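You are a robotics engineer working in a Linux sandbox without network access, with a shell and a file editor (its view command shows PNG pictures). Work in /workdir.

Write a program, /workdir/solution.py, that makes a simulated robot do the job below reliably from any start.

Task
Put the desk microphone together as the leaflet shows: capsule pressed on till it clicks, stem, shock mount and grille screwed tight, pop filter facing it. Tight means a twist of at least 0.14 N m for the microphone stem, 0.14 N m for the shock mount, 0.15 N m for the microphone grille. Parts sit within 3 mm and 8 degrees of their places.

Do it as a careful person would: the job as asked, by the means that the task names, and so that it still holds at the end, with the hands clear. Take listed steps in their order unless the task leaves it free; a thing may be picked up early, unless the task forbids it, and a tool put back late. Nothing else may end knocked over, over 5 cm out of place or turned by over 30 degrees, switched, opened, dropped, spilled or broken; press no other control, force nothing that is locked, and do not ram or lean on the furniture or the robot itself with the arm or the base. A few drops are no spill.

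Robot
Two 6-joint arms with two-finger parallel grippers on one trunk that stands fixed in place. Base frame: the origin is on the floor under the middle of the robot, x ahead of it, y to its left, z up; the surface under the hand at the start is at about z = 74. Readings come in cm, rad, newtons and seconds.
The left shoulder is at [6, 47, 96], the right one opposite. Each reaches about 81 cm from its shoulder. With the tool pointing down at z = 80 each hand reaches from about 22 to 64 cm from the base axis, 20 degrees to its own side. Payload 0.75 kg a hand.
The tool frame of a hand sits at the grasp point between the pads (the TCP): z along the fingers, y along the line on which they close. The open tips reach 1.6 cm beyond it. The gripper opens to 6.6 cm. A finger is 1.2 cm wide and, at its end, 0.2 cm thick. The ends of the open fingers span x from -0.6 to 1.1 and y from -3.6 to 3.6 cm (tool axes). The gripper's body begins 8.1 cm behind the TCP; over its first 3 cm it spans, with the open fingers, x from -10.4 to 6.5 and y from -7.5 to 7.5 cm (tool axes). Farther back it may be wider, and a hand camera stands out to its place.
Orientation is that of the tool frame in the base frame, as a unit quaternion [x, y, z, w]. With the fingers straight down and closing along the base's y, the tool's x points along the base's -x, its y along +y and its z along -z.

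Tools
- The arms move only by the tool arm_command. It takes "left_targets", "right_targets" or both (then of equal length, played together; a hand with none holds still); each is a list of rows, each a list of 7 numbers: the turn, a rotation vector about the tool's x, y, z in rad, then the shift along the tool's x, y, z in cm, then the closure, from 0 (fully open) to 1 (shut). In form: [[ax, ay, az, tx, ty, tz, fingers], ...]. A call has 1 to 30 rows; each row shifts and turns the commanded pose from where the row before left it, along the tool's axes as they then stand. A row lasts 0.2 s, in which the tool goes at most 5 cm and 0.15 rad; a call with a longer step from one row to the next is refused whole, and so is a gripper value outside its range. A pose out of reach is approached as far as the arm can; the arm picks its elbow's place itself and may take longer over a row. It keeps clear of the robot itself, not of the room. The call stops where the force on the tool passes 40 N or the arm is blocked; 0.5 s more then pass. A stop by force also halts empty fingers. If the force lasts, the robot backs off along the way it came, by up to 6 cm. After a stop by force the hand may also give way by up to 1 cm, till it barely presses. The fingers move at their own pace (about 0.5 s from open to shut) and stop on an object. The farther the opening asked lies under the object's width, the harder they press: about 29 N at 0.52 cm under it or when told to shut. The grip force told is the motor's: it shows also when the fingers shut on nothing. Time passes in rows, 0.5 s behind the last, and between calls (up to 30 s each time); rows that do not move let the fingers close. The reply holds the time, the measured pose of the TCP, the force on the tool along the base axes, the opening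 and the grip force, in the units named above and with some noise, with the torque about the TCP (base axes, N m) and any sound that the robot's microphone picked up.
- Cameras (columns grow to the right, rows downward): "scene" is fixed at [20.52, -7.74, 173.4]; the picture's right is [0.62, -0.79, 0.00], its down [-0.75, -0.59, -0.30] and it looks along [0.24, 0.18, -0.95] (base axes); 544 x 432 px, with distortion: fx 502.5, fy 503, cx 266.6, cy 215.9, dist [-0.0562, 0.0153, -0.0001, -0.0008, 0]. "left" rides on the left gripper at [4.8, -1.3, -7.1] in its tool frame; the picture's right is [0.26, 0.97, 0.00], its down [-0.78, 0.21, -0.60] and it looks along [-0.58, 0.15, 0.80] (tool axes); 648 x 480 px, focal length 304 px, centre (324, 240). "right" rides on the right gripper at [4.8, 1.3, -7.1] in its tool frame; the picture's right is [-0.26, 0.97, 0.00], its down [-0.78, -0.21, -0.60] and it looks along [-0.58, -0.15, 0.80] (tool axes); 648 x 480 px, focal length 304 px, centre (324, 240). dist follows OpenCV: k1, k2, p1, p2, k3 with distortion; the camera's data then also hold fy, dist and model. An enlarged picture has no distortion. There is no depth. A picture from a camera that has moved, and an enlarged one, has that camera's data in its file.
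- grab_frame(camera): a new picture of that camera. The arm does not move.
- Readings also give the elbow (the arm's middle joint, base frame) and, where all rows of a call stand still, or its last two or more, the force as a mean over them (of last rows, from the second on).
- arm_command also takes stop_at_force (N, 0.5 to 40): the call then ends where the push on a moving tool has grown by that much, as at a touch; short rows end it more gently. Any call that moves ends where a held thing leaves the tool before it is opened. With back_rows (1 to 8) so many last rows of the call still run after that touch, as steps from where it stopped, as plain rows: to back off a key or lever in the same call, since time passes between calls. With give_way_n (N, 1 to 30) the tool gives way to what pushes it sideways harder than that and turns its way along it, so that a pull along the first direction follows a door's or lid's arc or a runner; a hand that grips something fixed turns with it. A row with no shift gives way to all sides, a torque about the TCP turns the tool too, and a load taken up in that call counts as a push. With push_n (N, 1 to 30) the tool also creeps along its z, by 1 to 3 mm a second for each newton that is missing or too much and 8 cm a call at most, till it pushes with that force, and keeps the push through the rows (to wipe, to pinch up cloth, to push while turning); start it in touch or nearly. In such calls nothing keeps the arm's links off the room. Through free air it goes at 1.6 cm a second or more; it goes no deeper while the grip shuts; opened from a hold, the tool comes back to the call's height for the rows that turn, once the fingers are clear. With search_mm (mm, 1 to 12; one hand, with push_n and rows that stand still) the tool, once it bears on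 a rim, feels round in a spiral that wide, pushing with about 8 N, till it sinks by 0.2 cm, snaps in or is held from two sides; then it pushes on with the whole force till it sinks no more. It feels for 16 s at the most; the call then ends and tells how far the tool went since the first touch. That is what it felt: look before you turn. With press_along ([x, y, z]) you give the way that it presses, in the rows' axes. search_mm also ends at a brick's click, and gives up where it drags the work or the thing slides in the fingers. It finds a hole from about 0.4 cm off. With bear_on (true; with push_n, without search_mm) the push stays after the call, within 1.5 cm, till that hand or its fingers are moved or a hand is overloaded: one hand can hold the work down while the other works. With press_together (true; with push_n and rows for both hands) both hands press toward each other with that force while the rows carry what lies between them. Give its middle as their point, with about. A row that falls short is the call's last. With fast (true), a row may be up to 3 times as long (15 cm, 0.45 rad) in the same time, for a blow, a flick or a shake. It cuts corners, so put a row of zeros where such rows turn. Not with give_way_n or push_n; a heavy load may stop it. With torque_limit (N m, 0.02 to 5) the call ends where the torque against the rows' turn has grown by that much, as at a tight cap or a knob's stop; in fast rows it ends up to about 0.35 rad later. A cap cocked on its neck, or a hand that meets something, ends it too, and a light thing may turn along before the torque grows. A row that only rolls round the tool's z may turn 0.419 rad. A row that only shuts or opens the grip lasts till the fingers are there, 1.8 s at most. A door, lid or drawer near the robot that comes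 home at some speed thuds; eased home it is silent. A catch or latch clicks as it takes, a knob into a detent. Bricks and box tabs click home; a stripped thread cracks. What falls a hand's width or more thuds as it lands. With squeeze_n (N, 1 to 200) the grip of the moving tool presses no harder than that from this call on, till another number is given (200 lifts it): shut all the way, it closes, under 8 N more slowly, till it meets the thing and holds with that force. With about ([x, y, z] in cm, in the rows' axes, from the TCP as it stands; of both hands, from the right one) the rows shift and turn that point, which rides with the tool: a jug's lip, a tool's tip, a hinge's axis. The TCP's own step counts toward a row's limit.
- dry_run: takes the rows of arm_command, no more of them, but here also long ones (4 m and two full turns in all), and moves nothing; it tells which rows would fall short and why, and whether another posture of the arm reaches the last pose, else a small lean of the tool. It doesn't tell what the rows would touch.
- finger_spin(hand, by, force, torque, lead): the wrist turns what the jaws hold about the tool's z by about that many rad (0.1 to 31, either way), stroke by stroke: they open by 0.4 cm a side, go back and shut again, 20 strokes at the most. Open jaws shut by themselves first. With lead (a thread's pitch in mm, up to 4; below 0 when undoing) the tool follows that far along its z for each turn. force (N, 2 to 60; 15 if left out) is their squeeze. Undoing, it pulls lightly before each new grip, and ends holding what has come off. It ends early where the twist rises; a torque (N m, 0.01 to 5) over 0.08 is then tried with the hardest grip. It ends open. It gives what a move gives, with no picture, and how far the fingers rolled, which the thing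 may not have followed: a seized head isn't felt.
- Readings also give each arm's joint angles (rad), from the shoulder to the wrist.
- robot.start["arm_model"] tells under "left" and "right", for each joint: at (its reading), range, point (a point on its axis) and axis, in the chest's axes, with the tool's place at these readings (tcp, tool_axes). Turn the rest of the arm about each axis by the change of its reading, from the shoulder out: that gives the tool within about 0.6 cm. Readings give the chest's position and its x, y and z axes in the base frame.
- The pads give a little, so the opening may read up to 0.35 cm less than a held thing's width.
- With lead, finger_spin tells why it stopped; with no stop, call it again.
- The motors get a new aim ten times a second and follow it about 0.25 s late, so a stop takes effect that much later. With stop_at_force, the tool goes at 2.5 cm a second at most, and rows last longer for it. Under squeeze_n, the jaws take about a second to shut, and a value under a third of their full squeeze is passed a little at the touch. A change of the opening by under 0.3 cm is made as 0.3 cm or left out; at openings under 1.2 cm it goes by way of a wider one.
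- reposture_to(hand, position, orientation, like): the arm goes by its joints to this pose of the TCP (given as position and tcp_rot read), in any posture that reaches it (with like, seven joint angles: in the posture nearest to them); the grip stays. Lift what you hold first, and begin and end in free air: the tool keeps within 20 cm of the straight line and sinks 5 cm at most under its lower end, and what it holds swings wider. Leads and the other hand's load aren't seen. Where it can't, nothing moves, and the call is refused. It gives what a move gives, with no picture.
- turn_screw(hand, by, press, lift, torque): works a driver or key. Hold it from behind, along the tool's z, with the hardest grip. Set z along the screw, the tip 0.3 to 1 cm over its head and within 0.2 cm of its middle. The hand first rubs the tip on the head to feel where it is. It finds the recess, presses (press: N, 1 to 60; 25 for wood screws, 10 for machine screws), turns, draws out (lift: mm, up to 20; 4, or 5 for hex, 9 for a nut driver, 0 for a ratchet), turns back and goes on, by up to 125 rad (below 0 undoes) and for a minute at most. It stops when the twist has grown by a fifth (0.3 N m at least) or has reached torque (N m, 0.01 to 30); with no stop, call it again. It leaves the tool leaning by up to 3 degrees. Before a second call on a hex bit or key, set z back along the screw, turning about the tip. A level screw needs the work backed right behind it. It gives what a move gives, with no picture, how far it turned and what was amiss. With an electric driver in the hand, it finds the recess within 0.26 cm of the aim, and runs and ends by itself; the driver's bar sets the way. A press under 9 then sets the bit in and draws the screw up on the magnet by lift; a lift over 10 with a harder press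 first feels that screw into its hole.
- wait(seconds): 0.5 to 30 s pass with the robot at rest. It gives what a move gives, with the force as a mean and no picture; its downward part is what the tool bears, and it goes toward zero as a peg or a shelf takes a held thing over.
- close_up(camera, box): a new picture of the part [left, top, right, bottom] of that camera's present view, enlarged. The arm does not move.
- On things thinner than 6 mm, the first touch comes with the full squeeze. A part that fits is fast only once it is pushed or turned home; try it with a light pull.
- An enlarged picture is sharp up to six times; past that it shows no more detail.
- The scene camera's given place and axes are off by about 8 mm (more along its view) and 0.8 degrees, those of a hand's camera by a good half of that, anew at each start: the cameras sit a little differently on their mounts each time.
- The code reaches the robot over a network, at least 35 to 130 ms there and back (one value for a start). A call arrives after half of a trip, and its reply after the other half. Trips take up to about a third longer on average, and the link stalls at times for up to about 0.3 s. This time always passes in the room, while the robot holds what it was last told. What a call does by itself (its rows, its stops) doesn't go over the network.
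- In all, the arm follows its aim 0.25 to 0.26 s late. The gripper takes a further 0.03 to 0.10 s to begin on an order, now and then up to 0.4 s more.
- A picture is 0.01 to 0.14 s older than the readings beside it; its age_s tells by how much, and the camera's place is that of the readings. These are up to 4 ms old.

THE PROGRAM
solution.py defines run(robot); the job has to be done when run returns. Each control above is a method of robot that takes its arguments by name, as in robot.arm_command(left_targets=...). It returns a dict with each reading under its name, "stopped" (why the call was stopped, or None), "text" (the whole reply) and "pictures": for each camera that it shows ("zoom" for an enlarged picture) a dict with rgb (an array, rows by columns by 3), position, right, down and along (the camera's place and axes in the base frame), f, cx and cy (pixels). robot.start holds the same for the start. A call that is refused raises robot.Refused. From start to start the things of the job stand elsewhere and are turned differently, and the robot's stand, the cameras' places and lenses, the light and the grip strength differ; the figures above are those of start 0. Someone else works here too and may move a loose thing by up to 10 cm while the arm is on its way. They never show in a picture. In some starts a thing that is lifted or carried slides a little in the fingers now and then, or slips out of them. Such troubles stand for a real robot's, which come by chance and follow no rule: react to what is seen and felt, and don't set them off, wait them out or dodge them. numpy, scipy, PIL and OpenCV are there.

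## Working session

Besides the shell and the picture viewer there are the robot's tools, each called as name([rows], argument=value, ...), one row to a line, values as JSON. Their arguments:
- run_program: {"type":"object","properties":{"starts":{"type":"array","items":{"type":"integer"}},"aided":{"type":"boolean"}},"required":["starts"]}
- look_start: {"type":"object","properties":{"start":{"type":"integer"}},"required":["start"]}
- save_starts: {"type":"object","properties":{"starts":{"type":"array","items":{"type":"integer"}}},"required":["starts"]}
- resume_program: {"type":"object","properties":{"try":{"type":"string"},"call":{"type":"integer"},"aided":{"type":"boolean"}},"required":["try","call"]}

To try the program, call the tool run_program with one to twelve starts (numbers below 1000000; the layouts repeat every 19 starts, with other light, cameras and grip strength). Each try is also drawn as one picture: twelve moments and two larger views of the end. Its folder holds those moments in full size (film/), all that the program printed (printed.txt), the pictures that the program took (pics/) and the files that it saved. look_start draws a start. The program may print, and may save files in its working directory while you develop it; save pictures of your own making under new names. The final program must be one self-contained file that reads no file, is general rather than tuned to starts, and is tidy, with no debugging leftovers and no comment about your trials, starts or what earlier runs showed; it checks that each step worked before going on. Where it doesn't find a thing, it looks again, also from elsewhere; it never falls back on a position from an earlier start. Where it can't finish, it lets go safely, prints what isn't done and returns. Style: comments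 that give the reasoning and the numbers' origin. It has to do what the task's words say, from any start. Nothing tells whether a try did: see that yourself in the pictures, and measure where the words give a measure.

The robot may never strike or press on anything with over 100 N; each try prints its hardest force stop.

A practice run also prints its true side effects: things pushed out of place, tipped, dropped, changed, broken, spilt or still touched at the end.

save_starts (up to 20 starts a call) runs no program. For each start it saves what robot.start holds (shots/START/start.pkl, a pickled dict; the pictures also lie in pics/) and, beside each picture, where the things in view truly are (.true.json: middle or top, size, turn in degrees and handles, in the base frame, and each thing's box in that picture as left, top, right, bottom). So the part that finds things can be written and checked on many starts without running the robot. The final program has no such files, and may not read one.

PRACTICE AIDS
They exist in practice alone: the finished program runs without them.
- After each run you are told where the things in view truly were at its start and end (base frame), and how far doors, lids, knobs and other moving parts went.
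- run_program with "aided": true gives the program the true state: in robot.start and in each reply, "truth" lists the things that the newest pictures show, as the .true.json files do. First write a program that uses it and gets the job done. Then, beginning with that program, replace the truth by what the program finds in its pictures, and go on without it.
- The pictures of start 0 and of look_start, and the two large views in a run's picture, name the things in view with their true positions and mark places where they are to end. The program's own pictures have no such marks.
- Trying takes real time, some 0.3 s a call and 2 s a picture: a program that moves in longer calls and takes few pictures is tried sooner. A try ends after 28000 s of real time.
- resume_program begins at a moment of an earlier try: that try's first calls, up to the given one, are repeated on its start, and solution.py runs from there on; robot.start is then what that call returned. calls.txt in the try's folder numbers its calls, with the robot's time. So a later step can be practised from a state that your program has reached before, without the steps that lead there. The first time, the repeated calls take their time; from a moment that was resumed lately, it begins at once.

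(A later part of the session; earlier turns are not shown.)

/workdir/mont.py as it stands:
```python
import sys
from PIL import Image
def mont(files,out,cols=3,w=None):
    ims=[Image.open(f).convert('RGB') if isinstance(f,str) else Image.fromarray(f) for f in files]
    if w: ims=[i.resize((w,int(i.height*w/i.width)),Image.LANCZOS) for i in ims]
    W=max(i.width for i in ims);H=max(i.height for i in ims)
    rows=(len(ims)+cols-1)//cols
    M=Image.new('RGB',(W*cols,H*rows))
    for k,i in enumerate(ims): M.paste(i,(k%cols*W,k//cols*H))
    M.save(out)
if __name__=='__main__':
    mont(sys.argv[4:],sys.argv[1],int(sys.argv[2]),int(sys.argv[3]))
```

View /workdir/tmp/a.png

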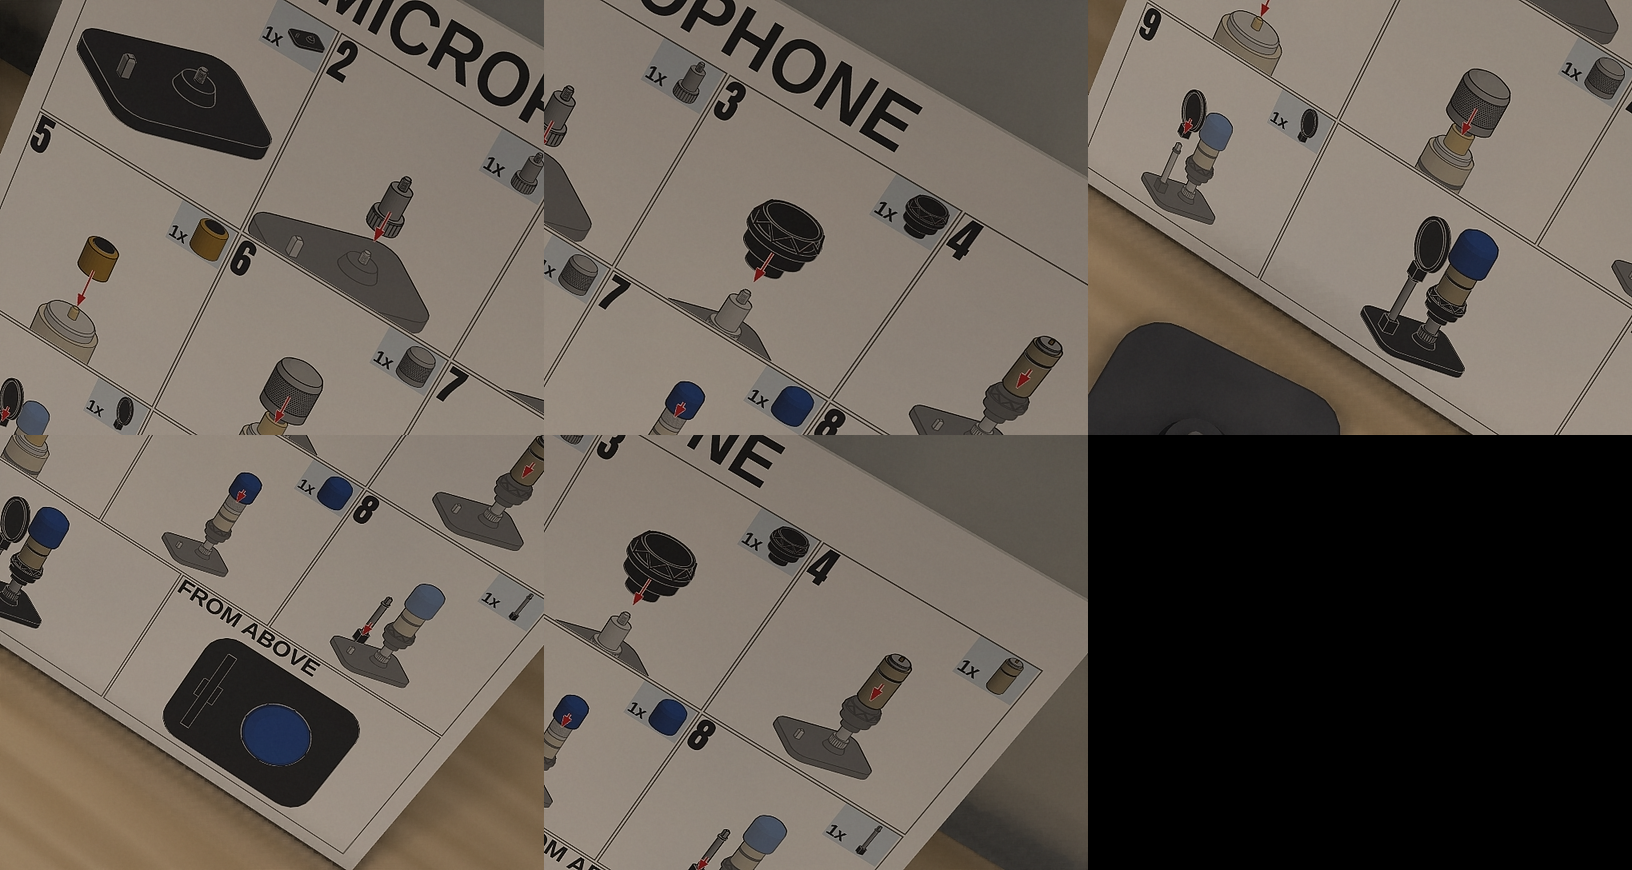

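View /workdir/tmp/b.png

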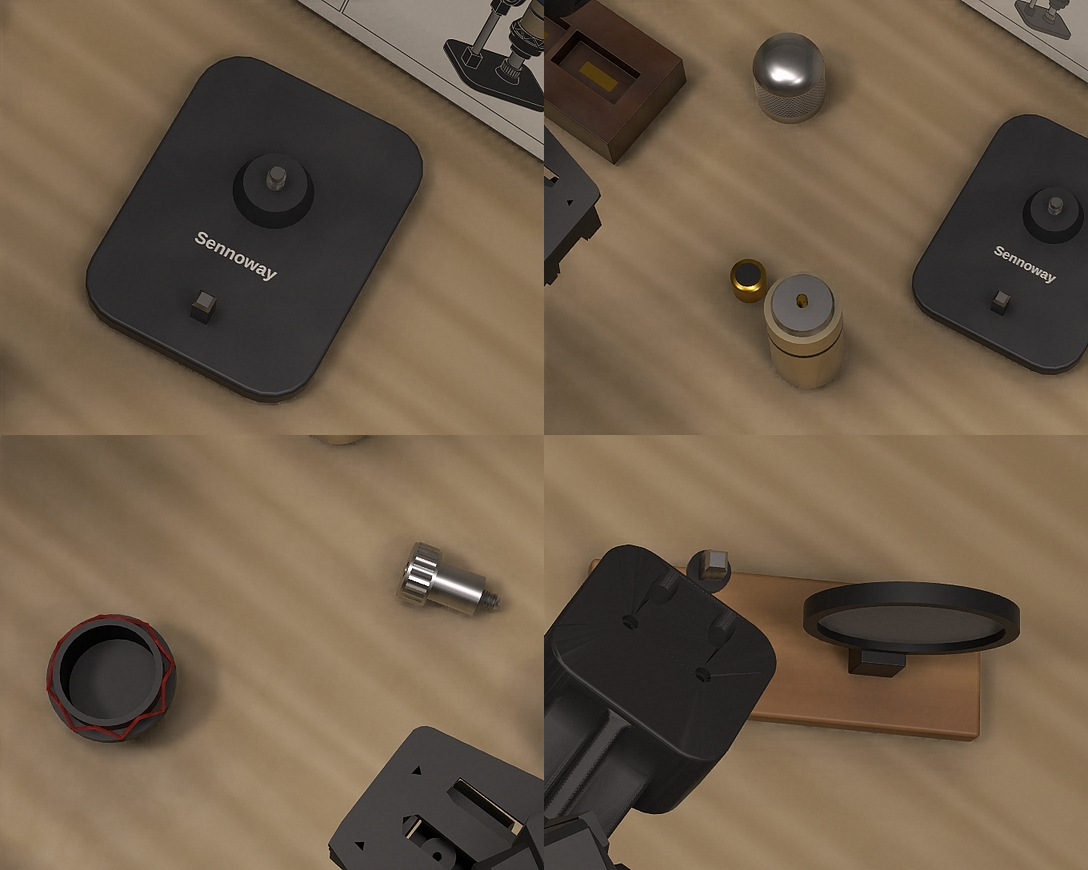

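```bash
cd /workdir; python3 mont.py tmp/a.png 3 0 shots/{1,2,3,4,5,6,7,8,9}/pics/000_scene.png; python3 mont.py tmp/b.png 3 0 shots/{10,11,12,13,14,15,16,17,18}/pics/000_scene.png
cat > tmp/t.py <<'E'
import json,pickle,numpy as np
for s in range(19):
    T={}
    for c in ('scene','left','right'):
        for t in json.load(open(f'shots/{s}/pics/000_{c}.true.json'))['things']: T[t['name']]=t
    st=pickle.load(open(f'shots/{s}/start.pkl','rb'))
    print('---',s,st['left_position'],st['right_position'],st['chest position'],st['pictures']['scene']['position'],st['pictures']['scene']['along'],st['pictures']['scene']['f'],st['pictures']['scene']['rgb'].shape, st['arm_model']['left']['point'][1])
    for n,t in T.items():
        if any(k in n for k in('micro','foam','pop','peg b','shock')): print('  ',n[-12:],t['centre'],t['size'],t['yaw'],t['tilt'],t['foot_top_z'])
    print('   others',[n for n in T if not any(k in n for k in('micro','foam','pop','peg b','shock'))])
E
python3 tmp/t.py
```

```text
--- 0 [36.25, 26.8, 99.5] [27.7, -8.09, 106.42] [-0.01, -0.02, 96.0] [ 20.52  -7.74 173.4 ] [ 0.2367  0.185  -0.9538] 502.5 (432, 544, 3) [6.0, 47.0, 0.0]
   rophone base [60.4, 10.2, 75.6] [11.0, 14.3, 3.2] -82.0 0 [74.0, 77.2]
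   rophone body [46.9, 16.9, 78.6] [4.2, 4.2, 9.2] 103.0 0 [74.0, 83.1]
   m windshield [41.1, -3.4, 76.8] [5.7, 5.7, 5.6] -8.0 0 [74.0, 79.6]
    filter post [50.5, -8.5, 81.0] [1.8, 1.8, 11.7] -59.0 0 [75.2, 86.9]
   pop filter [54.9, -15.7, 80.2] [8.0, 1.8, 10.0] -59.0 0 [75.2, 85.2]
   rophone stem [42.7, 6.9, 75.2] [2.7, 2.7, 4.6] -72.0 100 [73.4, 76.9]
   shock mount [29.6, 16.3, 76.2] [5.8, 5.8, 4.4] -41.0 0 [74.0, 78.4]
   hone capsule [48.3, 22.2, 74.9] [2.1, 2.1, 1.8] 168.0 0 [74.0, 75.8]
   phone grille [59.7, 28.1, 76.2] [4.2, 4.2, 4.4] -130.0 0 [74.0, 78.4]
   peg board [53.1, -12.7, 75.2] [16.0, 6.0, 2.5] -59.0 0 [74.0, 76.5]
   others ['red sign letter', 'pink sign letter', 'purple sign letter', 'green sign letter', 'sign rail', 'grey sign letter']
--- 1 [27.39, 9.1, 107.94] [36.41, -20.31, 102.07] [0.0, -0.01, 96.01] [ 31.54  -2.43 172.51] [ 0.1429  0.004  -0.9897] 451.4 (432, 544, 3) [6.0, 47.0, 0.0]
   rophone base [43.3, -2.9, 75.6] [11.0, 14.3, 3.2] 86.0 0 [74.0, 77.2]
   rophone body [62.6, -7.8, 78.6] [4.2, 4.2, 9.2] 104.0 0 [74.0, 83.1]
   m windshield [41.4, -15.4, 76.8] [5.7, 5.7, 5.6] -94.0 0 [74.0, 79.6]
    filter post [52.8, -16.1, 81.0] [1.8, 1.8, 11.7] -76.0 0 [75.2, 86.9]
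   pop filter [54.8, -24.3, 80.2] [8.0, 1.8, 10.0] -76.0 0 [75.2, 85.2]
   rophone stem [48.9, 17.6, 75.2] [2.7, 2.7, 4.6] 83.0 100 [73.4, 76.9]
   shock mount [67.9, 20.7, 76.2] [5.8, 5.8, 4.4] -75.0 0 [74.0, 78.4]
   hone capsule [54.7, -4.5, 74.9] [2.1, 2.1, 1.8] -64.0 0 [74.0, 75.8]
   phone grille [41.7, 11.9, 76.2] [4.2, 4.2, 4.4] -143.0 0 [74.0, 78.4]
   peg board [54.0, -20.9, 75.2] [16.0, 6.0, 2.5] -76.0 0 [74.0, 76.5]
   others ['red sign letter']
--- 2 [32.49, 13.8, 105.51] [36.87, -19.44, 101.21] [0.02, 0.01, 96.01] [ 25.11 -68.03 131.16] [ 0.2628  0.8239 -0.5021] 517.9 (432, 544, 3) [6.0, 47.0, 0.0]
   rophone base [56.8, -1.0, 75.6] [11.0, 14.3, 3.2] 101.0 0 [74.0, 77.2]
   rophone body [41.8, 1.7, 78.6] [4.2, 4.2, 9.2] 81.0 0 [74.0, 83.1]
   m windshield [43.0, -13.6, 76.8] [5.7, 5.7, 5.6] -68.0 0 [74.0, 79.6]
    filter post [57.6, -13.6, 81.0] [1.8, 1.8, 11.7] -86.0 0 [75.2, 86.9]
   pop filter [58.1, -22.1, 80.2] [8.0, 1.8, 10.0] -86.0 0 [75.2, 85.2]
   rophone stem [51.7, 9.2, 75.2] [2.7, 2.7, 4.6] 1.0 100 [73.4, 76.9]
   shock mount [57.2, 16.3, 76.2] [5.8, 5.8, 4.4] 77.0 0 [74.0, 78.4]
   hone capsule [44.0, 12.7, 74.9] [2.1, 2.1, 1.8] 103.0 0 [74.0, 75.8]
   phone grille [33.1, 13.1, 76.2] [4.2, 4.2, 4.4] 176.0 0 [74.0, 78.4]
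   peg board [57.9, -18.6, 75.2] [16.0, 6.0, 2.5] -86.0 0 [74.0, 76.5]
   others ['red sign letter', 'pink sign letter', 'purple sign letter']
--- 3 [28.57, 4.19, 107.9] [42.52, -31.58, 100.07] [-0.01, 0.01, 96.0] [ 16.39 -29.04 164.32] [ 0.2629  0.2592 -0.9293] 449.2 (432, 544, 3) [6.0, 47.0, 0.0]
   rophone base [51.7, -1.0, 75.6] [11.0, 14.3, 3.2] 105.0 0 [74.0, 77.2]
   rophone body [54.5, 12.0, 78.6] [4.2, 4.2, 9.2] 58.0 0 [74.0, 83.1]
   m windshield [37.8, -22.9, 76.8] [5.7, 5.7, 5.6] -97.0 0 [74.0, 79.6]
    filter post [56.9, -15.5, 81.0] [1.8, 1.8, 11.7] -73.0 0 [75.2, 86.9]
   pop filter [59.4, -23.6, 80.2] [8.0, 1.8, 10.0] -73.0 0 [75.2, 85.2]
   rophone stem [32.4, -2.0, 75.2] [2.7, 2.7, 4.6] 54.0 100 [73.4, 76.9]
   shock mount [38.3, 8.6, 76.2] [5.8, 5.8, 4.4] -92.0 0 [74.0, 78.4]
   hone capsule [29.8, 8.3, 74.9] [2.1, 2.1, 1.8] -103.0 0 [74.0, 75.8]
   phone grille [34.8, -13.9, 76.2] [4.2, 4.2, 4.4] 7.0 0 [74.0, 78.4]
   peg board [58.4, -20.3, 75.2] [16.0, 6.0, 2.5] -73.0 0 [74.0, 76.5]
   hone leaflet [77.8, -8.7, 87.3] [42.0, 19.3, 26.5] -89.0 0 [74.0, 100.5]
   others ['red sign letter', 'wooden grip']
--- 4 [33.63, 10.56, 102.9] [36.87, -19.52, 99.95] [0.0, 0.0, 96.0] [ 16.99   6.71 202.1 ] [ 0.2621 -0.0886 -0.961 ] 556.9 (432, 544, 3) [6.0, 47.0, 0.0]
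   rophone base [55.4, -5.2, 75.6] [11.0, 14.3, 3.2] -95.0 0 [74.0, 77.2]
   rophone body [46.5, 9.6, 78.6] [4.2, 4.2, 9.2] 46.0 0 [74.0, 83.1]
   m windshield [41.4, -7.9, 76.8] [5.7, 5.7, 5.6] 164.0 0 [74.0, 79.6]
    filter post [56.7, -17.4, 81.0] [1.8, 1.8, 11.7] -91.0 0 [75.2, 86.9]
   pop filter [56.5, -25.9, 80.2] [8.0, 1.8, 10.0] -91.0 0 [75.2, 85.2]
   rophone stem [40.7, -25.1, 75.2] [2.7, 2.7, 4.6] -80.0 100 [73.4, 76.9]
   shock mount [60.2, 8.2, 76.2] [5.8, 5.8, 4.4] 172.0 0 [74.0, 78.4]
   hone capsule [50.1, -25.6, 74.9] [2.1, 2.1, 1.8] 136.0 0 [74.0, 75.8]
   phone grille [32.6, 4.1, 76.2] [4.2, 4.2, 4.4] -2.0 0 [74.0, 78.4]
   peg board [56.6, -22.4, 75.2] [16.0, 6.0, 2.5] -91.0 0 [74.0, 76.5]
   others ['red sign letter', 'pink sign letter', 'green sign letter', 'purple sign letter']
--- 5 [33.4, 11.4, 101.67] [37.26, -18.67, 100.49] [0.0, -0.01, 95.99] [ 17.27 -11.96 176.27] [ 0.2314 -0.0247 -0.9726] 376.3 (432, 544, 3) [6.0, 47.0, 0.0]
   rophone base [57.2, 2.5, 75.6] [11.0, 14.3, 3.2] 179.0 0 [74.0, 77.2]
   rophone body [46.3, 17.9, 78.6] [4.2, 4.2, 9.2] -167.0 0 [74.0, 83.1]
   m windshield [30.7, -17.6, 76.8] [5.7, 5.7, 5.6] -76.0 0 [74.0, 79.6]
    filter post [52.4, -12.8, 81.0] [1.8, 1.8, 11.7] -68.0 0 [75.2, 86.9]
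   pop filter [55.5, -20.7, 80.2] [8.0, 1.8, 10.0] -68.0 0 [75.2, 85.2]
   rophone stem [63.2, 21.4, 75.2] [2.7, 2.7, 4.6] -177.0 100 [73.4, 76.9]
   shock mount [28.3, -6.6, 76.2] [5.8, 5.8, 4.4] 103.0 0 [74.0, 78.4]
   hone capsule [46.7, 7.8, 74.9] [2.1, 2.1, 1.8] -121.0 0 [74.0, 75.8]
   phone grille [39.9, 2.7, 76.2] [4.2, 4.2, 4.4] 67.0 0 [74.0, 78.4]
   peg board [54.2, -17.4, 75.2] [16.0, 6.0, 2.5] -68.0 0 [74.0, 76.5]
   hone leaflet [75.7, -11.3, 87.3] [42.0, 19.3, 26.5] -89.0 0 [74.0, 100.5]
   others ['red sign letter', 'pink sign letter', 'green sign letter', 'purple sign letter']
--- 6 [26.05, 12.56, 107.02] [32.17, -14.63, 104.74] [0.01, -0.01, 96.0] [ 22.9   14.52 167.21] [ 0.2914 -0.1752 -0.9404] 446.8 (432, 544, 3) [6.0, 47.0, 0.0]
   rophone base [59.1, 6.3, 75.6] [11.0, 14.3, 3.2] 90.0 0 [74.0, 77.2]
   rophone body [34.4, 29.4, 78.6] [4.2, 4.2, 9.2] 179.0 0 [74.0, 83.1]
   m windshield [64.1, -18.4, 76.8] [5.7, 5.7, 5.6] 171.0 0 [74.0, 79.6]
    filter post [54.7, -8.7, 81.0] [1.8, 1.8, 11.7] -114.0 0 [75.2, 86.9]
   pop filter [51.2, -16.5, 80.2] [8.0, 1.8, 10.0] -114.0 0 [75.2, 85.2]
   rophone stem [42.3, 4.9, 75.2] [2.7, 2.7, 4.6] -173.0 100 [73.4, 76.9]
   shock mount [58.9, 19.3, 76.2] [5.8, 5.8, 4.4] -32.0 0 [74.0, 78.4]
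   hone capsule [48.7, 25.4, 74.9] [2.1, 2.1, 1.8] 28.0 0 [74.0, 75.8]
   phone grille [42.6, 19.4, 76.2] [4.2, 4.2, 4.4] 179.0 0 [74.0, 78.4]
   peg board [52.6, -13.3, 75.2] [16.0, 6.0, 2.5] -114.0 0 [74.0, 76.5]
   others ['red sign letter']
--- 7 [35.25, 1.52, 102.23] [33.8, -32.59, 99.35] [-0.01, -0.0, 95.99] [ 28.05 -29.15 168.76] [ 0.1643  0.2672 -0.9495] 484.8 (432, 544, 3) [6.0, 47.0, 0.0]
   rophone base [52.6, -8.2, 75.6] [11.0, 14.3, 3.2] -82.0 0 [74.0, 77.2]
   rophone body [57.4, 11.8, 78.6] [4.2, 4.2, 9.2] -39.0 0 [74.0, 83.1]
   m windshield [39.6, -20.7, 76.8] [5.7, 5.7, 5.6] 145.0 0 [74.0, 79.6]
    filter post [55.5, -22.4, 81.0] [1.8, 1.8, 11.7] -88.0 0 [75.2, 86.9]
   pop filter [55.7, -30.9, 80.2] [8.0, 1.8, 10.0] -88.0 0 [75.2, 85.2]
   rophone stem [50.4, 11.0, 75.2] [2.7, 2.7, 4.6] -110.0 100 [73.4, 76.9]
   shock mount [38.9, 6.9, 76.2] [5.8, 5.8, 4.4] -66.0 0 [74.0, 78.4]
   hone capsule [45.9, -33.3, 74.9] [2.1, 2.1, 1.8] 72.0 0 [74.0, 75.8]
   phone grille [65.7, -25.5, 76.2] [4.2, 4.2, 4.4] 90.0 0 [74.0, 78.4]
   peg board [55.6, -27.4, 75.2] [16.0, 6.0, 2.5] -88.0 0 [74.0, 76.5]
   others ['red sign letter', 'pink sign letter']
--- 8 [31.33, 16.42, 107.66] [35.77, -67.56, 100.55] [-0.0, 0.0, 96.0] [ 31.6   53.08 152.45] [ 0.1562 -0.6662 -0.7292] 388.8 (432, 544, 3) [6.0, 47.0, 0.0]
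   rophone base [59.7, 5.0, 75.6] [11.0, 14.3, 3.2] 93.0 0 [74.0, 77.2]
   rophone body [65.4, -10.7, 78.6] [4.2, 4.2, 9.2] 140.0 0 [74.0, 83.1]
   m windshield [36.9, 10.3, 76.8] [5.7, 5.7, 5.6] 161.0 0 [74.0, 79.6]
    filter post [55.0, -9.5, 81.0] [1.8, 1.8, 11.7] -102.0 0 [75.2, 86.9]
   pop filter [53.2, -17.9, 80.2] [8.0, 1.8, 10.0] -102.0 0 [75.2, 85.2]
   rophone stem [30.6, 22.2, 75.2] [2.7, 2.7, 4.6] -166.0 100 [73.4, 76.9]
   shock mount [38.8, 21.4, 76.2] [5.8, 5.8, 4.4] -73.0 0 [74.0, 78.4]
   hone capsule [48.0, 20.4, 74.9] [2.1, 2.1, 1.8] 83.0 0 [74.0, 75.8]
   phone grille [59.9, 20.8, 76.2] [4.2, 4.2, 4.4] -119.0 0 [74.0, 78.4]
   others ['wooden grip', 'red sign letter', 'pink sign letter']
--- 9 [33.76, 10.12, 104.39] [32.2, -14.39, 104.42] [0.01, -0.01, 95.98] [ 28.27 -18.05 167.97] [ 0.196   0.1962 -0.9608] 508.1 (432, 544, 3) [6.0, 47.0, 0.0]
   rophone base [56.7, 0.5, 75.6] [11.0, 14.3, 3.2] 91.0 0 [74.0, 77.2]
   rophone body [41.5, -16.4, 78.6] [4.2, 4.2, 9.2] -21.0 0 [74.0, 83.1]
   m windshield [41.2, 7.2, 76.8] [5.7, 5.7, 5.6] 149.0 0 [74.0, 79.6]
    filter post [51.3, -18.2, 81.0] [1.8, 1.8, 11.7] -51.0 0 [75.2, 86.9]
   pop filter [56.7, -24.8, 80.2] [8.0, 1.8, 10.0] -51.0 0 [75.2, 85.2]
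   rophone stem [43.0, -1.2, 75.2] [2.7, 2.7, 4.6] -86.0 100 [73.4, 76.9]
   shock mount [50.2, 11.1, 76.2] [5.8, 5.8, 4.4] 6.0 0 [74.0, 78.4]
   hone capsule [57.1, 10.7, 74.9] [2.1, 2.1, 1.8] 41.0 0 [74.0, 75.8]
   phone grille [37.8, -26.4, 76.2] [4.2, 4.2, 4.4] -125.0 0 [74.0, 78.4]
   peg board [54.5, -22.1, 75.2] [16.0, 6.0, 2.5] -51.0 0 [74.0, 76.5]
   others ['red sign letter', 'pink sign letter']
--- 10 [31.1, 16.88, 105.76] [28.0, -6.93, 105.63] [-0.01, -0.0, 95.98] [ 30.41  -4.67 174.47] [ 0.1807  0.1189 -0.9763] 522.5 (432, 544, 3) [6.0, 47.0, 0.0]
   rophone base [52.1, 10.2, 75.6] [11.0, 14.3, 3.2] -90.0 0 [74.0, 77.2]
   rophone body [37.2, 28.1, 78.6] [4.2, 4.2, 9.2] -22.0 0 [74.0, 83.1]
   m windshield [47.3, -10.2, 76.8] [5.7, 5.7, 5.6] 128.0 0 [74.0, 79.6]
    filter post [57.2, -6.4, 81.0] [1.8, 1.8, 11.7] -80.0 0 [75.2, 86.9]
   pop filter [58.7, -14.7, 80.2] [8.0, 1.8, 10.0] -80.0 0 [75.2, 85.2]
   rophone stem [47.3, 26.3, 75.2] [2.7, 2.7, 4.6] -63.0 100 [73.4, 76.9]
   shock mount [37.4, 19.3, 76.2] [5.8, 5.8, 4.4] 102.0 0 [74.0, 78.4]
   hone capsule [40.9, 9.3, 74.9] [2.1, 2.1, 1.8] 27.0 0 [74.0, 75.8]
   phone grille [40.2, 3.5, 76.2] [4.2, 4.2, 4.4] 155.0 0 [74.0, 78.4]
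   peg board [58.1, -11.3, 75.2] [16.0, 6.0, 2.5] -80.0 0 [74.0, 76.5]
   others ['red sign letter', 'pink sign letter']
--- 11 [28.63, 3.61, 107.79] [42.25, -32.16, 104.8] [0.01, 0.0, 96.0] [ 31.46 -16.14 174.63] [ 0.1187  0.0672 -0.9906] 393.4 (432, 544, 3) [6.0, 47.0, 0.0]
   rophone base [54.7, -9.8, 75.6] [11.0, 14.3, 3.2] 91.0 0 [74.0, 77.2]
   rophone body [46.2, 2.0, 78.6] [4.2, 4.2, 9.2] 11.0 0 [74.0, 83.1]
   m windshield [34.0, -18.2, 76.8] [5.7, 5.7, 5.6] -131.0 0 [74.0, 79.6]
    filter post [60.1, -23.4, 81.0] [1.8, 1.8, 11.7] -76.0 0 [75.2, 86.9]
   pop filter [62.2, -31.6, 80.2] [8.0, 1.8, 10.0] -76.0 0 [75.2, 85.2]
   rophone stem [52.6, 8.5, 75.2] [2.7, 2.7, 4.6] -49.0 100 [73.4, 76.9]
   shock mount [40.6, 10.5, 76.2] [5.8, 5.8, 4.4] -43.0 0 [74.0, 78.4]
   hone capsule [38.6, 3.3, 74.9] [2.1, 2.1, 1.8] -41.0 0 [74.0, 75.8]
   phone grille [39.0, -10.2, 76.2] [4.2, 4.2, 4.4] 8.0 0 [74.0, 78.4]
   peg board [61.4, -28.2, 75.2] [16.0, 6.0, 2.5] -76.0 0 [74.0, 76.5]
   others ['red sign letter', 'pink sign letter']
--- 12 [34.61, 6.48, 97.82] [34.61, -23.39, 103.17] [-0.0, 0.01, 96.01] [ 25.83 -18.91 176.67] [ 0.1623  0.1505 -0.9752] 448.8 (432, 544, 3) [6.0, 47.0, 0.0]
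   rophone base [52.4, -1.7, 75.6] [11.0, 14.3, 3.2] -13.0 0 [74.0, 77.2]
   rophone body [54.3, 17.0, 78.6] [4.2, 4.2, 9.2] 165.0 0 [74.0, 83.1]
   m windshield [36.6, -7.3, 76.8] [5.7, 5.7, 5.6] 99.0 0 [74.0, 79.6]
    filter post [56.2, -19.1, 81.0] [1.8, 1.8, 11.7] -56.0 0 [75.2, 86.9]
   pop filter [60.9, -26.2, 80.2] [8.0, 1.8, 10.0] -56.0 0 [75.2, 85.2]
   rophone stem [39.8, 6.1, 75.2] [2.7, 2.7, 4.6] -153.0 100 [73.4, 76.9]
   shock mount [33.0, 15.3, 76.2] [5.8, 5.8, 4.4] 11.0 0 [74.0, 78.4]
   hone capsule [55.7, 9.5, 74.9] [2.1, 2.1, 1.8] 122.0 0 [74.0, 75.8]
   phone grille [47.5, -21.4, 76.2] [4.2, 4.2, 4.4] 141.0 0 [74.0, 78.4]
   peg board [59.0, -23.3, 75.2] [16.0, 6.0, 2.5] -56.0 0 [74.0, 76.5]
   others ['red sign letter', 'pink sign letter', 'green sign letter', 'purple sign letter']
--- 13 [32.73, 13.28, 101.93] [27.34, -9.24, 105.77] [0.0, -0.0, 95.99] [ 18.21 -11.66 173.76] [ 0.267   0.0767 -0.9606] 413.1 (432, 544, 3) [6.0, 47.0, 0.0]
   rophone base [59.6, 8.0, 75.6] [11.0, 14.3, 3.2] -156.0 0 [74.0, 77.2]
   rophone body [45.6, 23.5, 78.6] [4.2, 4.2, 9.2] -24.0 0 [74.0, 83.1]
   m windshield [44.1, -12.1, 76.8] [5.7, 5.7, 5.6] 78.0 0 [74.0, 79.6]
    filter post [60.5, -12.6, 81.0] [1.8, 1.8, 11.7] -84.0 0 [75.2, 86.9]
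   pop filter [61.4, -21.1, 80.2] [8.0, 1.8, 10.0] -84.0 0 [75.2, 85.2]
   rophone stem [57.4, 20.8, 75.2] [2.7, 2.7, 4.6] -91.0 100 [73.4, 76.9]
   shock mount [30.5, 4.9, 76.2] [5.8, 5.8, 4.4] 18.0 0 [74.0, 78.4]
   hone capsule [41.4, 3.4, 74.9] [2.1, 2.1, 1.8] 114.0 0 [74.0, 75.8]
   phone grille [39.3, 10.9, 76.2] [4.2, 4.2, 4.4] -112.0 0 [74.0, 78.4]
   others ['red sign letter', 'pink sign letter']
--- 14 [37.3, 18.7, 98.17] [38.81, -15.14, 95.24] [-0.01, -0.01, 95.99] [ 30.41 -26.08 172.67] [ 0.1013  0.3264 -0.9398] 477.1 (432, 544, 3) [6.0, 47.0, 0.0]
   rophone base [58.5, 5.2, 75.6] [11.0, 14.3, 3.2] 93.0 0 [74.0, 77.2]
   rophone body [34.2, 19.5, 78.6] [4.2, 4.2, 9.2] 167.0 0 [74.0, 83.1]
   m windshield [30.6, 3.4, 76.8] [5.7, 5.7, 5.6] -75.0 0 [74.0, 79.6]
    filter post [52.2, -14.6, 81.0] [1.8, 1.8, 11.7] -85.0 0 [75.2, 86.9]
   pop filter [53.0, -23.0, 80.2] [8.0, 1.8, 10.0] -85.0 0 [75.2, 85.2]
   rophone stem [52.9, -5.2, 75.2] [2.7, 2.7, 4.6] -24.0 100 [73.4, 76.9]
   shock mount [42.3, 0.8, 76.2] [5.8, 5.8, 4.4] -94.0 0 [74.0, 78.4]
   hone capsule [61.2, -4.8, 74.9] [2.1, 2.1, 1.8] -174.0 0 [74.0, 75.8]
   phone grille [58.4, 23.9, 76.2] [4.2, 4.2, 4.4] -113.0 0 [74.0, 78.4]
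   peg board [52.7, -19.6, 75.2] [16.0, 6.0, 2.5] -85.0 0 [74.0, 76.5]
   others ['red sign letter', 'pink sign letter', 'green sign letter', 'purple sign letter', 'sign rail', 'grey sign letter']
--- 15 [28.3, 5.34, 104.9] [35.65, -21.79, 107.2] [0.0, -0.02, 96.01] [ 24.37   8.9  169.9 ] [ 0.2088 -0.2689 -0.9403] 475.4 (432, 544, 3) [6.0, 47.0, 0.0]
   rophone base [53.8, -2.3, 75.6] [11.0, 14.3, 3.2] 59.0 0 [74.0, 77.2]
   rophone body [56.9, 13.2, 78.6] [4.2, 4.2, 9.2] 46.0 0 [74.0, 83.1]
   m windshield [44.7, -23.3, 76.8] [5.7, 5.7, 5.6] -133.0 0 [74.0, 79.6]
    filter post [59.8, -18.3, 81.0] [1.8, 1.8, 11.7] -90.0 0 [75.2, 86.9]
   pop filter [59.8, -26.8, 80.2] [8.0, 1.8, 10.0] -90.0 0 [75.2, 85.2]
   rophone stem [36.8, 0.6, 75.2] [2.7, 2.7, 4.6] 140.0 100 [73.4, 76.9]
   shock mount [43.3, 15.4, 76.2] [5.8, 5.8, 4.4] 105.0 0 [74.0, 78.4]
   hone capsule [40.1, 7.6, 74.9] [2.1, 2.1, 1.8] -5.0 0 [74.0, 75.8]
   phone grille [40.3, -9.4, 76.2] [4.2, 4.2, 4.4] 116.0 0 [74.0, 78.4]
   peg board [59.8, -23.3, 75.2] [16.0, 6.0, 2.5] -90.0 0 [74.0, 76.5]
   others ['red sign letter', 'pink sign letter']
--- 16 [38.44, 62.89, 96.84] [39.75, -36.57, 100.64] [-0.0, -0.01, 96.0] [ 18.9   11.76 188.86] [ 0.1693 -0.0026 -0.9856] 381.7 (432, 544, 3) [6.0, 47.0, 0.0]
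   rophone base [56.7, -6.1, 75.6] [11.0, 14.3, 3.2] -89.0 0 [74.0, 77.2]
   rophone body [53.8, 4.4, 78.6] [4.2, 4.2, 9.2] 175.0 0 [74.0, 83.1]
   m windshield [42.1, -14.7, 76.8] [5.7, 5.7, 5.6] 96.0 0 [74.0, 79.6]
    filter post [55.3, -24.3, 81.0] [1.8, 1.8, 11.7] -84.0 0 [75.2, 86.9]
   pop filter [56.2, -32.7, 80.2] [8.0, 1.8, 10.0] -84.0 0 [75.2, 85.2]
   rophone stem [61.6, 11.4, 75.2] [2.7, 2.7, 4.6] 9.0 100 [73.4, 76.9]
   shock mount [30.6, 4.3, 76.2] [5.8, 5.8, 4.4] -175.0 0 [74.0, 78.4]
   hone capsule [63.7, -15.1, 74.9] [2.1, 2.1, 1.8] 162.0 0 [74.0, 75.8]
   phone grille [45.1, -31.8, 76.2] [4.2, 4.2, 4.4] 22.0 0 [74.0, 78.4]
   peg board [55.8, -29.2, 75.2] [16.0, 6.0, 2.5] -84.0 0 [74.0, 76.5]
   others ['blue sign letter', 'orange sign letter', 'purple sign letter', 'teal sign letter', 'sign rail', 'yellow sign letter']
--- 17 [34.24, 8.37, 102.35] [37.26, -25.54, 107.23] [-0.01, -0.0, 95.99] [ 27.42 -11.12 170.01] [ 0.1411  0.0761 -0.9871] 389.4 (432, 544, 3) [6.0, 47.0, 0.0]
   rophone base [49.2, 0.1, 75.6] [11.0, 14.3, 3.2] 84.0 0 [74.0, 77.2]
   rophone body [61.3, 12.8, 78.6] [4.2, 4.2, 9.2] 47.0 0 [74.0, 83.1]
   m windshield [36.4, -21.1, 76.8] [5.7, 5.7, 5.6] 99.0 0 [74.0, 79.6]
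    filter post [58.5, -12.7, 81.0] [1.8, 1.8, 11.7] -89.0 0 [75.2, 86.9]
   pop filter [58.6, -21.2, 80.2] [8.0, 1.8, 10.0] -89.0 0 [75.2, 85.2]
   rophone stem [35.5, 4.4, 75.2] [2.7, 2.7, 4.6] -38.0 100 [73.4, 76.9]
   shock mount [46.8, 13.0, 76.2] [5.8, 5.8, 4.4] 70.0 0 [74.0, 78.4]
   hone capsule [31.3, -5.2, 74.9] [2.1, 2.1, 1.8] 13.0 0 [74.0, 75.8]
   phone grille [41.3, -12.7, 76.2] [4.2, 4.2, 4.4] -53.0 0 [74.0, 78.4]
   peg board [58.5, -17.7, 75.2] [16.0, 6.0, 2.5] -89.0 0 [74.0, 76.5]
   others ['red sign letter', 'pink sign letter']
--- 18 [28.77, 2.38, 106.9] [42.63, -34.17, 102.23] [-0.0, -0.0, 95.99] [-24.57 -82.81 220.75] [ 0.4213  0.4367 -0.7948] 556.9 (432, 544, 3) [6.0, 47.0, 0.0]
   rophone base [50.5, -6.5, 75.6] [11.0, 14.3, 3.2] -94.0 0 [74.0, 77.2]
   rophone body [51.1, 5.8, 78.6] [4.2, 4.2, 9.2] 170.0 0 [74.0, 83.1]
   m windshield [47.0, -22.6, 76.8] [5.7, 5.7, 5.6] 16.0 0 [74.0, 79.6]
    filter post [58.9, -22.3, 81.0] [1.8, 1.8, 11.7] -103.0 0 [75.2, 86.9]
   pop filter [57.0, -30.6, 80.2] [8.0, 1.8, 10.0] -103.0 0 [75.2, 85.2]
   rophone stem [61.7, 8.2, 75.2] [2.7, 2.7, 4.6] -108.0 100 [73.4, 76.9]
   shock mount [31.4, -11.3, 76.2] [5.8, 5.8, 4.4] -106.0 0 [74.0, 78.4]
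   hone capsule [48.7, -31.5, 74.9] [2.1, 2.1, 1.8] 95.0 0 [74.0, 75.8]
   phone grille [33.1, 7.5, 76.2] [4.2, 4.2, 4.4] -48.0 0 [74.0, 78.4]
   peg board [57.8, -27.2, 75.2] [16.0, 6.0, 2.5] -103.0 0 [74.0, 76.5]
   hone leaflet [74.2, -20.3, 87.3] [42.0, 19.3, 26.5] -90.0 0 [74.0, 100.5]
   others ['red sign letter', 'pink sign letter', 'wooden grip']
```

View /workdir/tmp/a.png

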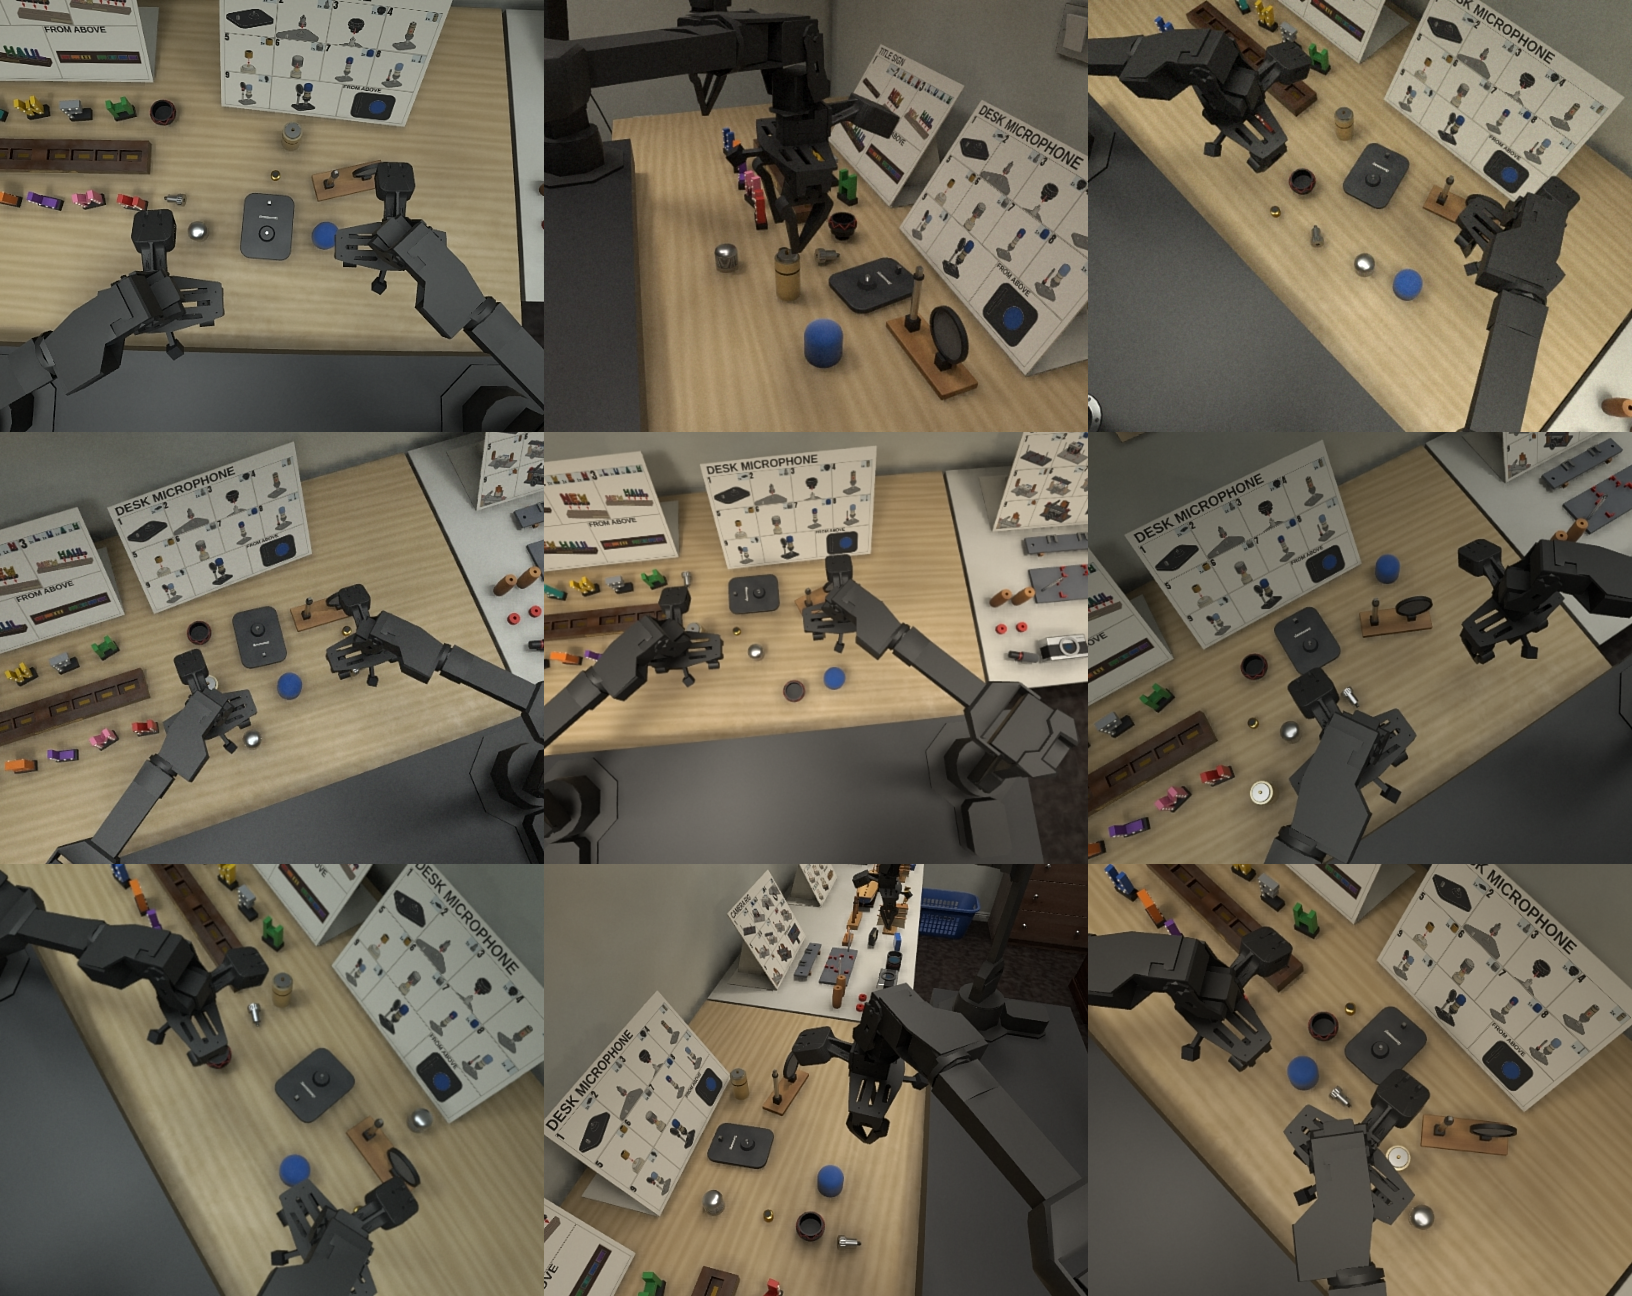

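View /workdir/tmp/b.png

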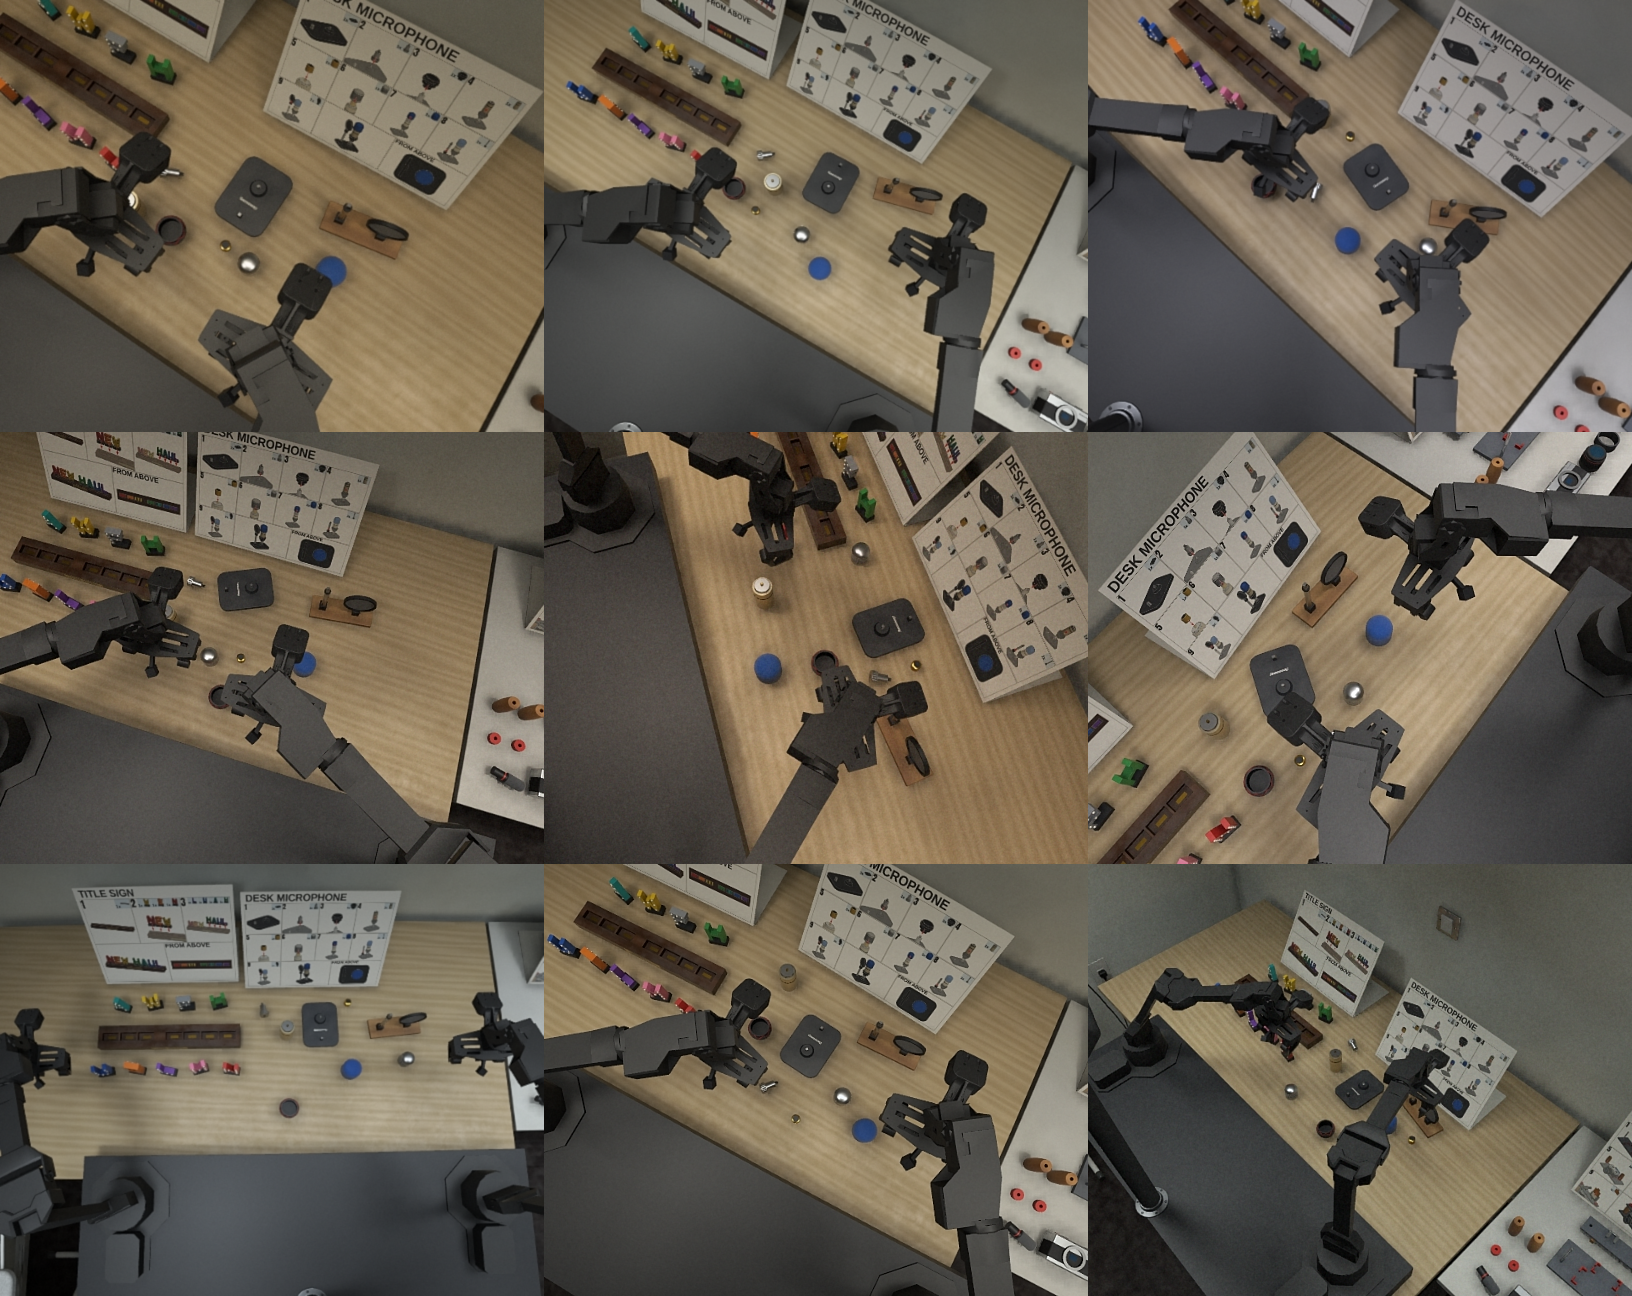

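```bash
cd /workdir; cat > solution.py <<'E'
import numpy as np, time, os
from scipy.spatial.transform import Rotation as Rot
def run(robot):
    print(os.getcwd(), [m for m in dir(robot) if not m.startswith('_')])
    def show(r,tag):
        print(tag, r['time'], r['left_position'], np.round(np.degrees((Rot.from_quat(r['left_tcp_rot'])*Rot.from_quat([0,1,0,0]).inv()).as_rotvec()),1), r['left_force'], r['left_wrist_torque'], r['stopped'], list(r.get('pictures',{})), round(time.time()-t0,1))
    t0=time.time()
    show(robot.start,'start')
    r=robot.arm_command(left_targets=[[0,0,0,0,0,2,0]]*3); show(r,'down6'); print(r['text'])
    r=robot.arm_command(left_targets=[[0,0,0,0,0,0,0]]*3); show(r,'still')
    r=robot.arm_command(left_targets=[[0,0,0,0,0,0,0]]*3); show(r,'still')
    for k in range(6):
        r=robot.arm_command(left_targets=[[0,0,0,0.1,0,0,0]]); show(r,'x+.1')
    for k in range(6):
        r=robot.arm_command(left_targets=[[0,0,0,-0.1,0,0,0]]); show(r,'x-.1')
    for k in range(6):
        r=robot.arm_command(left_targets=[[0,0,0,0,0.1,0,0]]); show(r,'y+.1')
    for k in range(6):
        r=robot.arm_command(left_targets=[[0,0,0,0,-0.1,0,0]]); show(r,'y-.1')
    for k in range(6):
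        r=robot.arm_command(left_targets=[[0,0,0,0,0,0.1,0]]); show(r,'z+.1')
    for k in range(6):
        r=robot.arm_command(left_targets=[[0,0,0,0,0,-0.1,0]]); show(r,'z-.1')
    r=robot.arm_command(left_targets=[[0,0,0.4,4,0,0,0]][:0]+[[0,0,0.14,4,0,0,0]]*2); show(r,'turn+shift')
    r=robot.arm_command(left_targets=[[0,0,-0.14,0,0,0,0]]*2); show(r,'turn back')
    r=robot.arm_command(left_targets=[[0,0,0,-4,0,0,0]]*4); show(r,'out')
    r=robot.arm_command(left_targets=[[0,0,0,0,-4,0,0]]*3); show(r,'right')
    r=robot.wait(seconds=1); show(r,'wait'); print(r['text'])
    r=robot.dry_run(left_targets=[[0,0,0,-20,0,0,0]]); print(r)
    r=robot.grab_frame(camera='left'); show(r,'frame'); print(r['text'])
    r=robot.close_up(camera='left',box=[200,100,400,250]); show(r,'zoom'); print(r['text'])
    r=robot.arm_command(left_targets=[[0,0,0,0,0,0,1]]); show(r,'shut'); print(r['text'])
    r=robot.grab_frame(camera='left'); show(r,'frame')
    r=robot.arm_command(left_targets=[[0,0,0,0,0,0,0.5]]); show(r,'half'); print(r['text'])
    r=robot.grab_frame(camera='left'); show(r,'frame')
    r=robot.finger_spin(hand='left',by=3.0,force=10,lead=1.0); show(r,'spin'); print(r['text'])
E
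```

```text
(no output)
```

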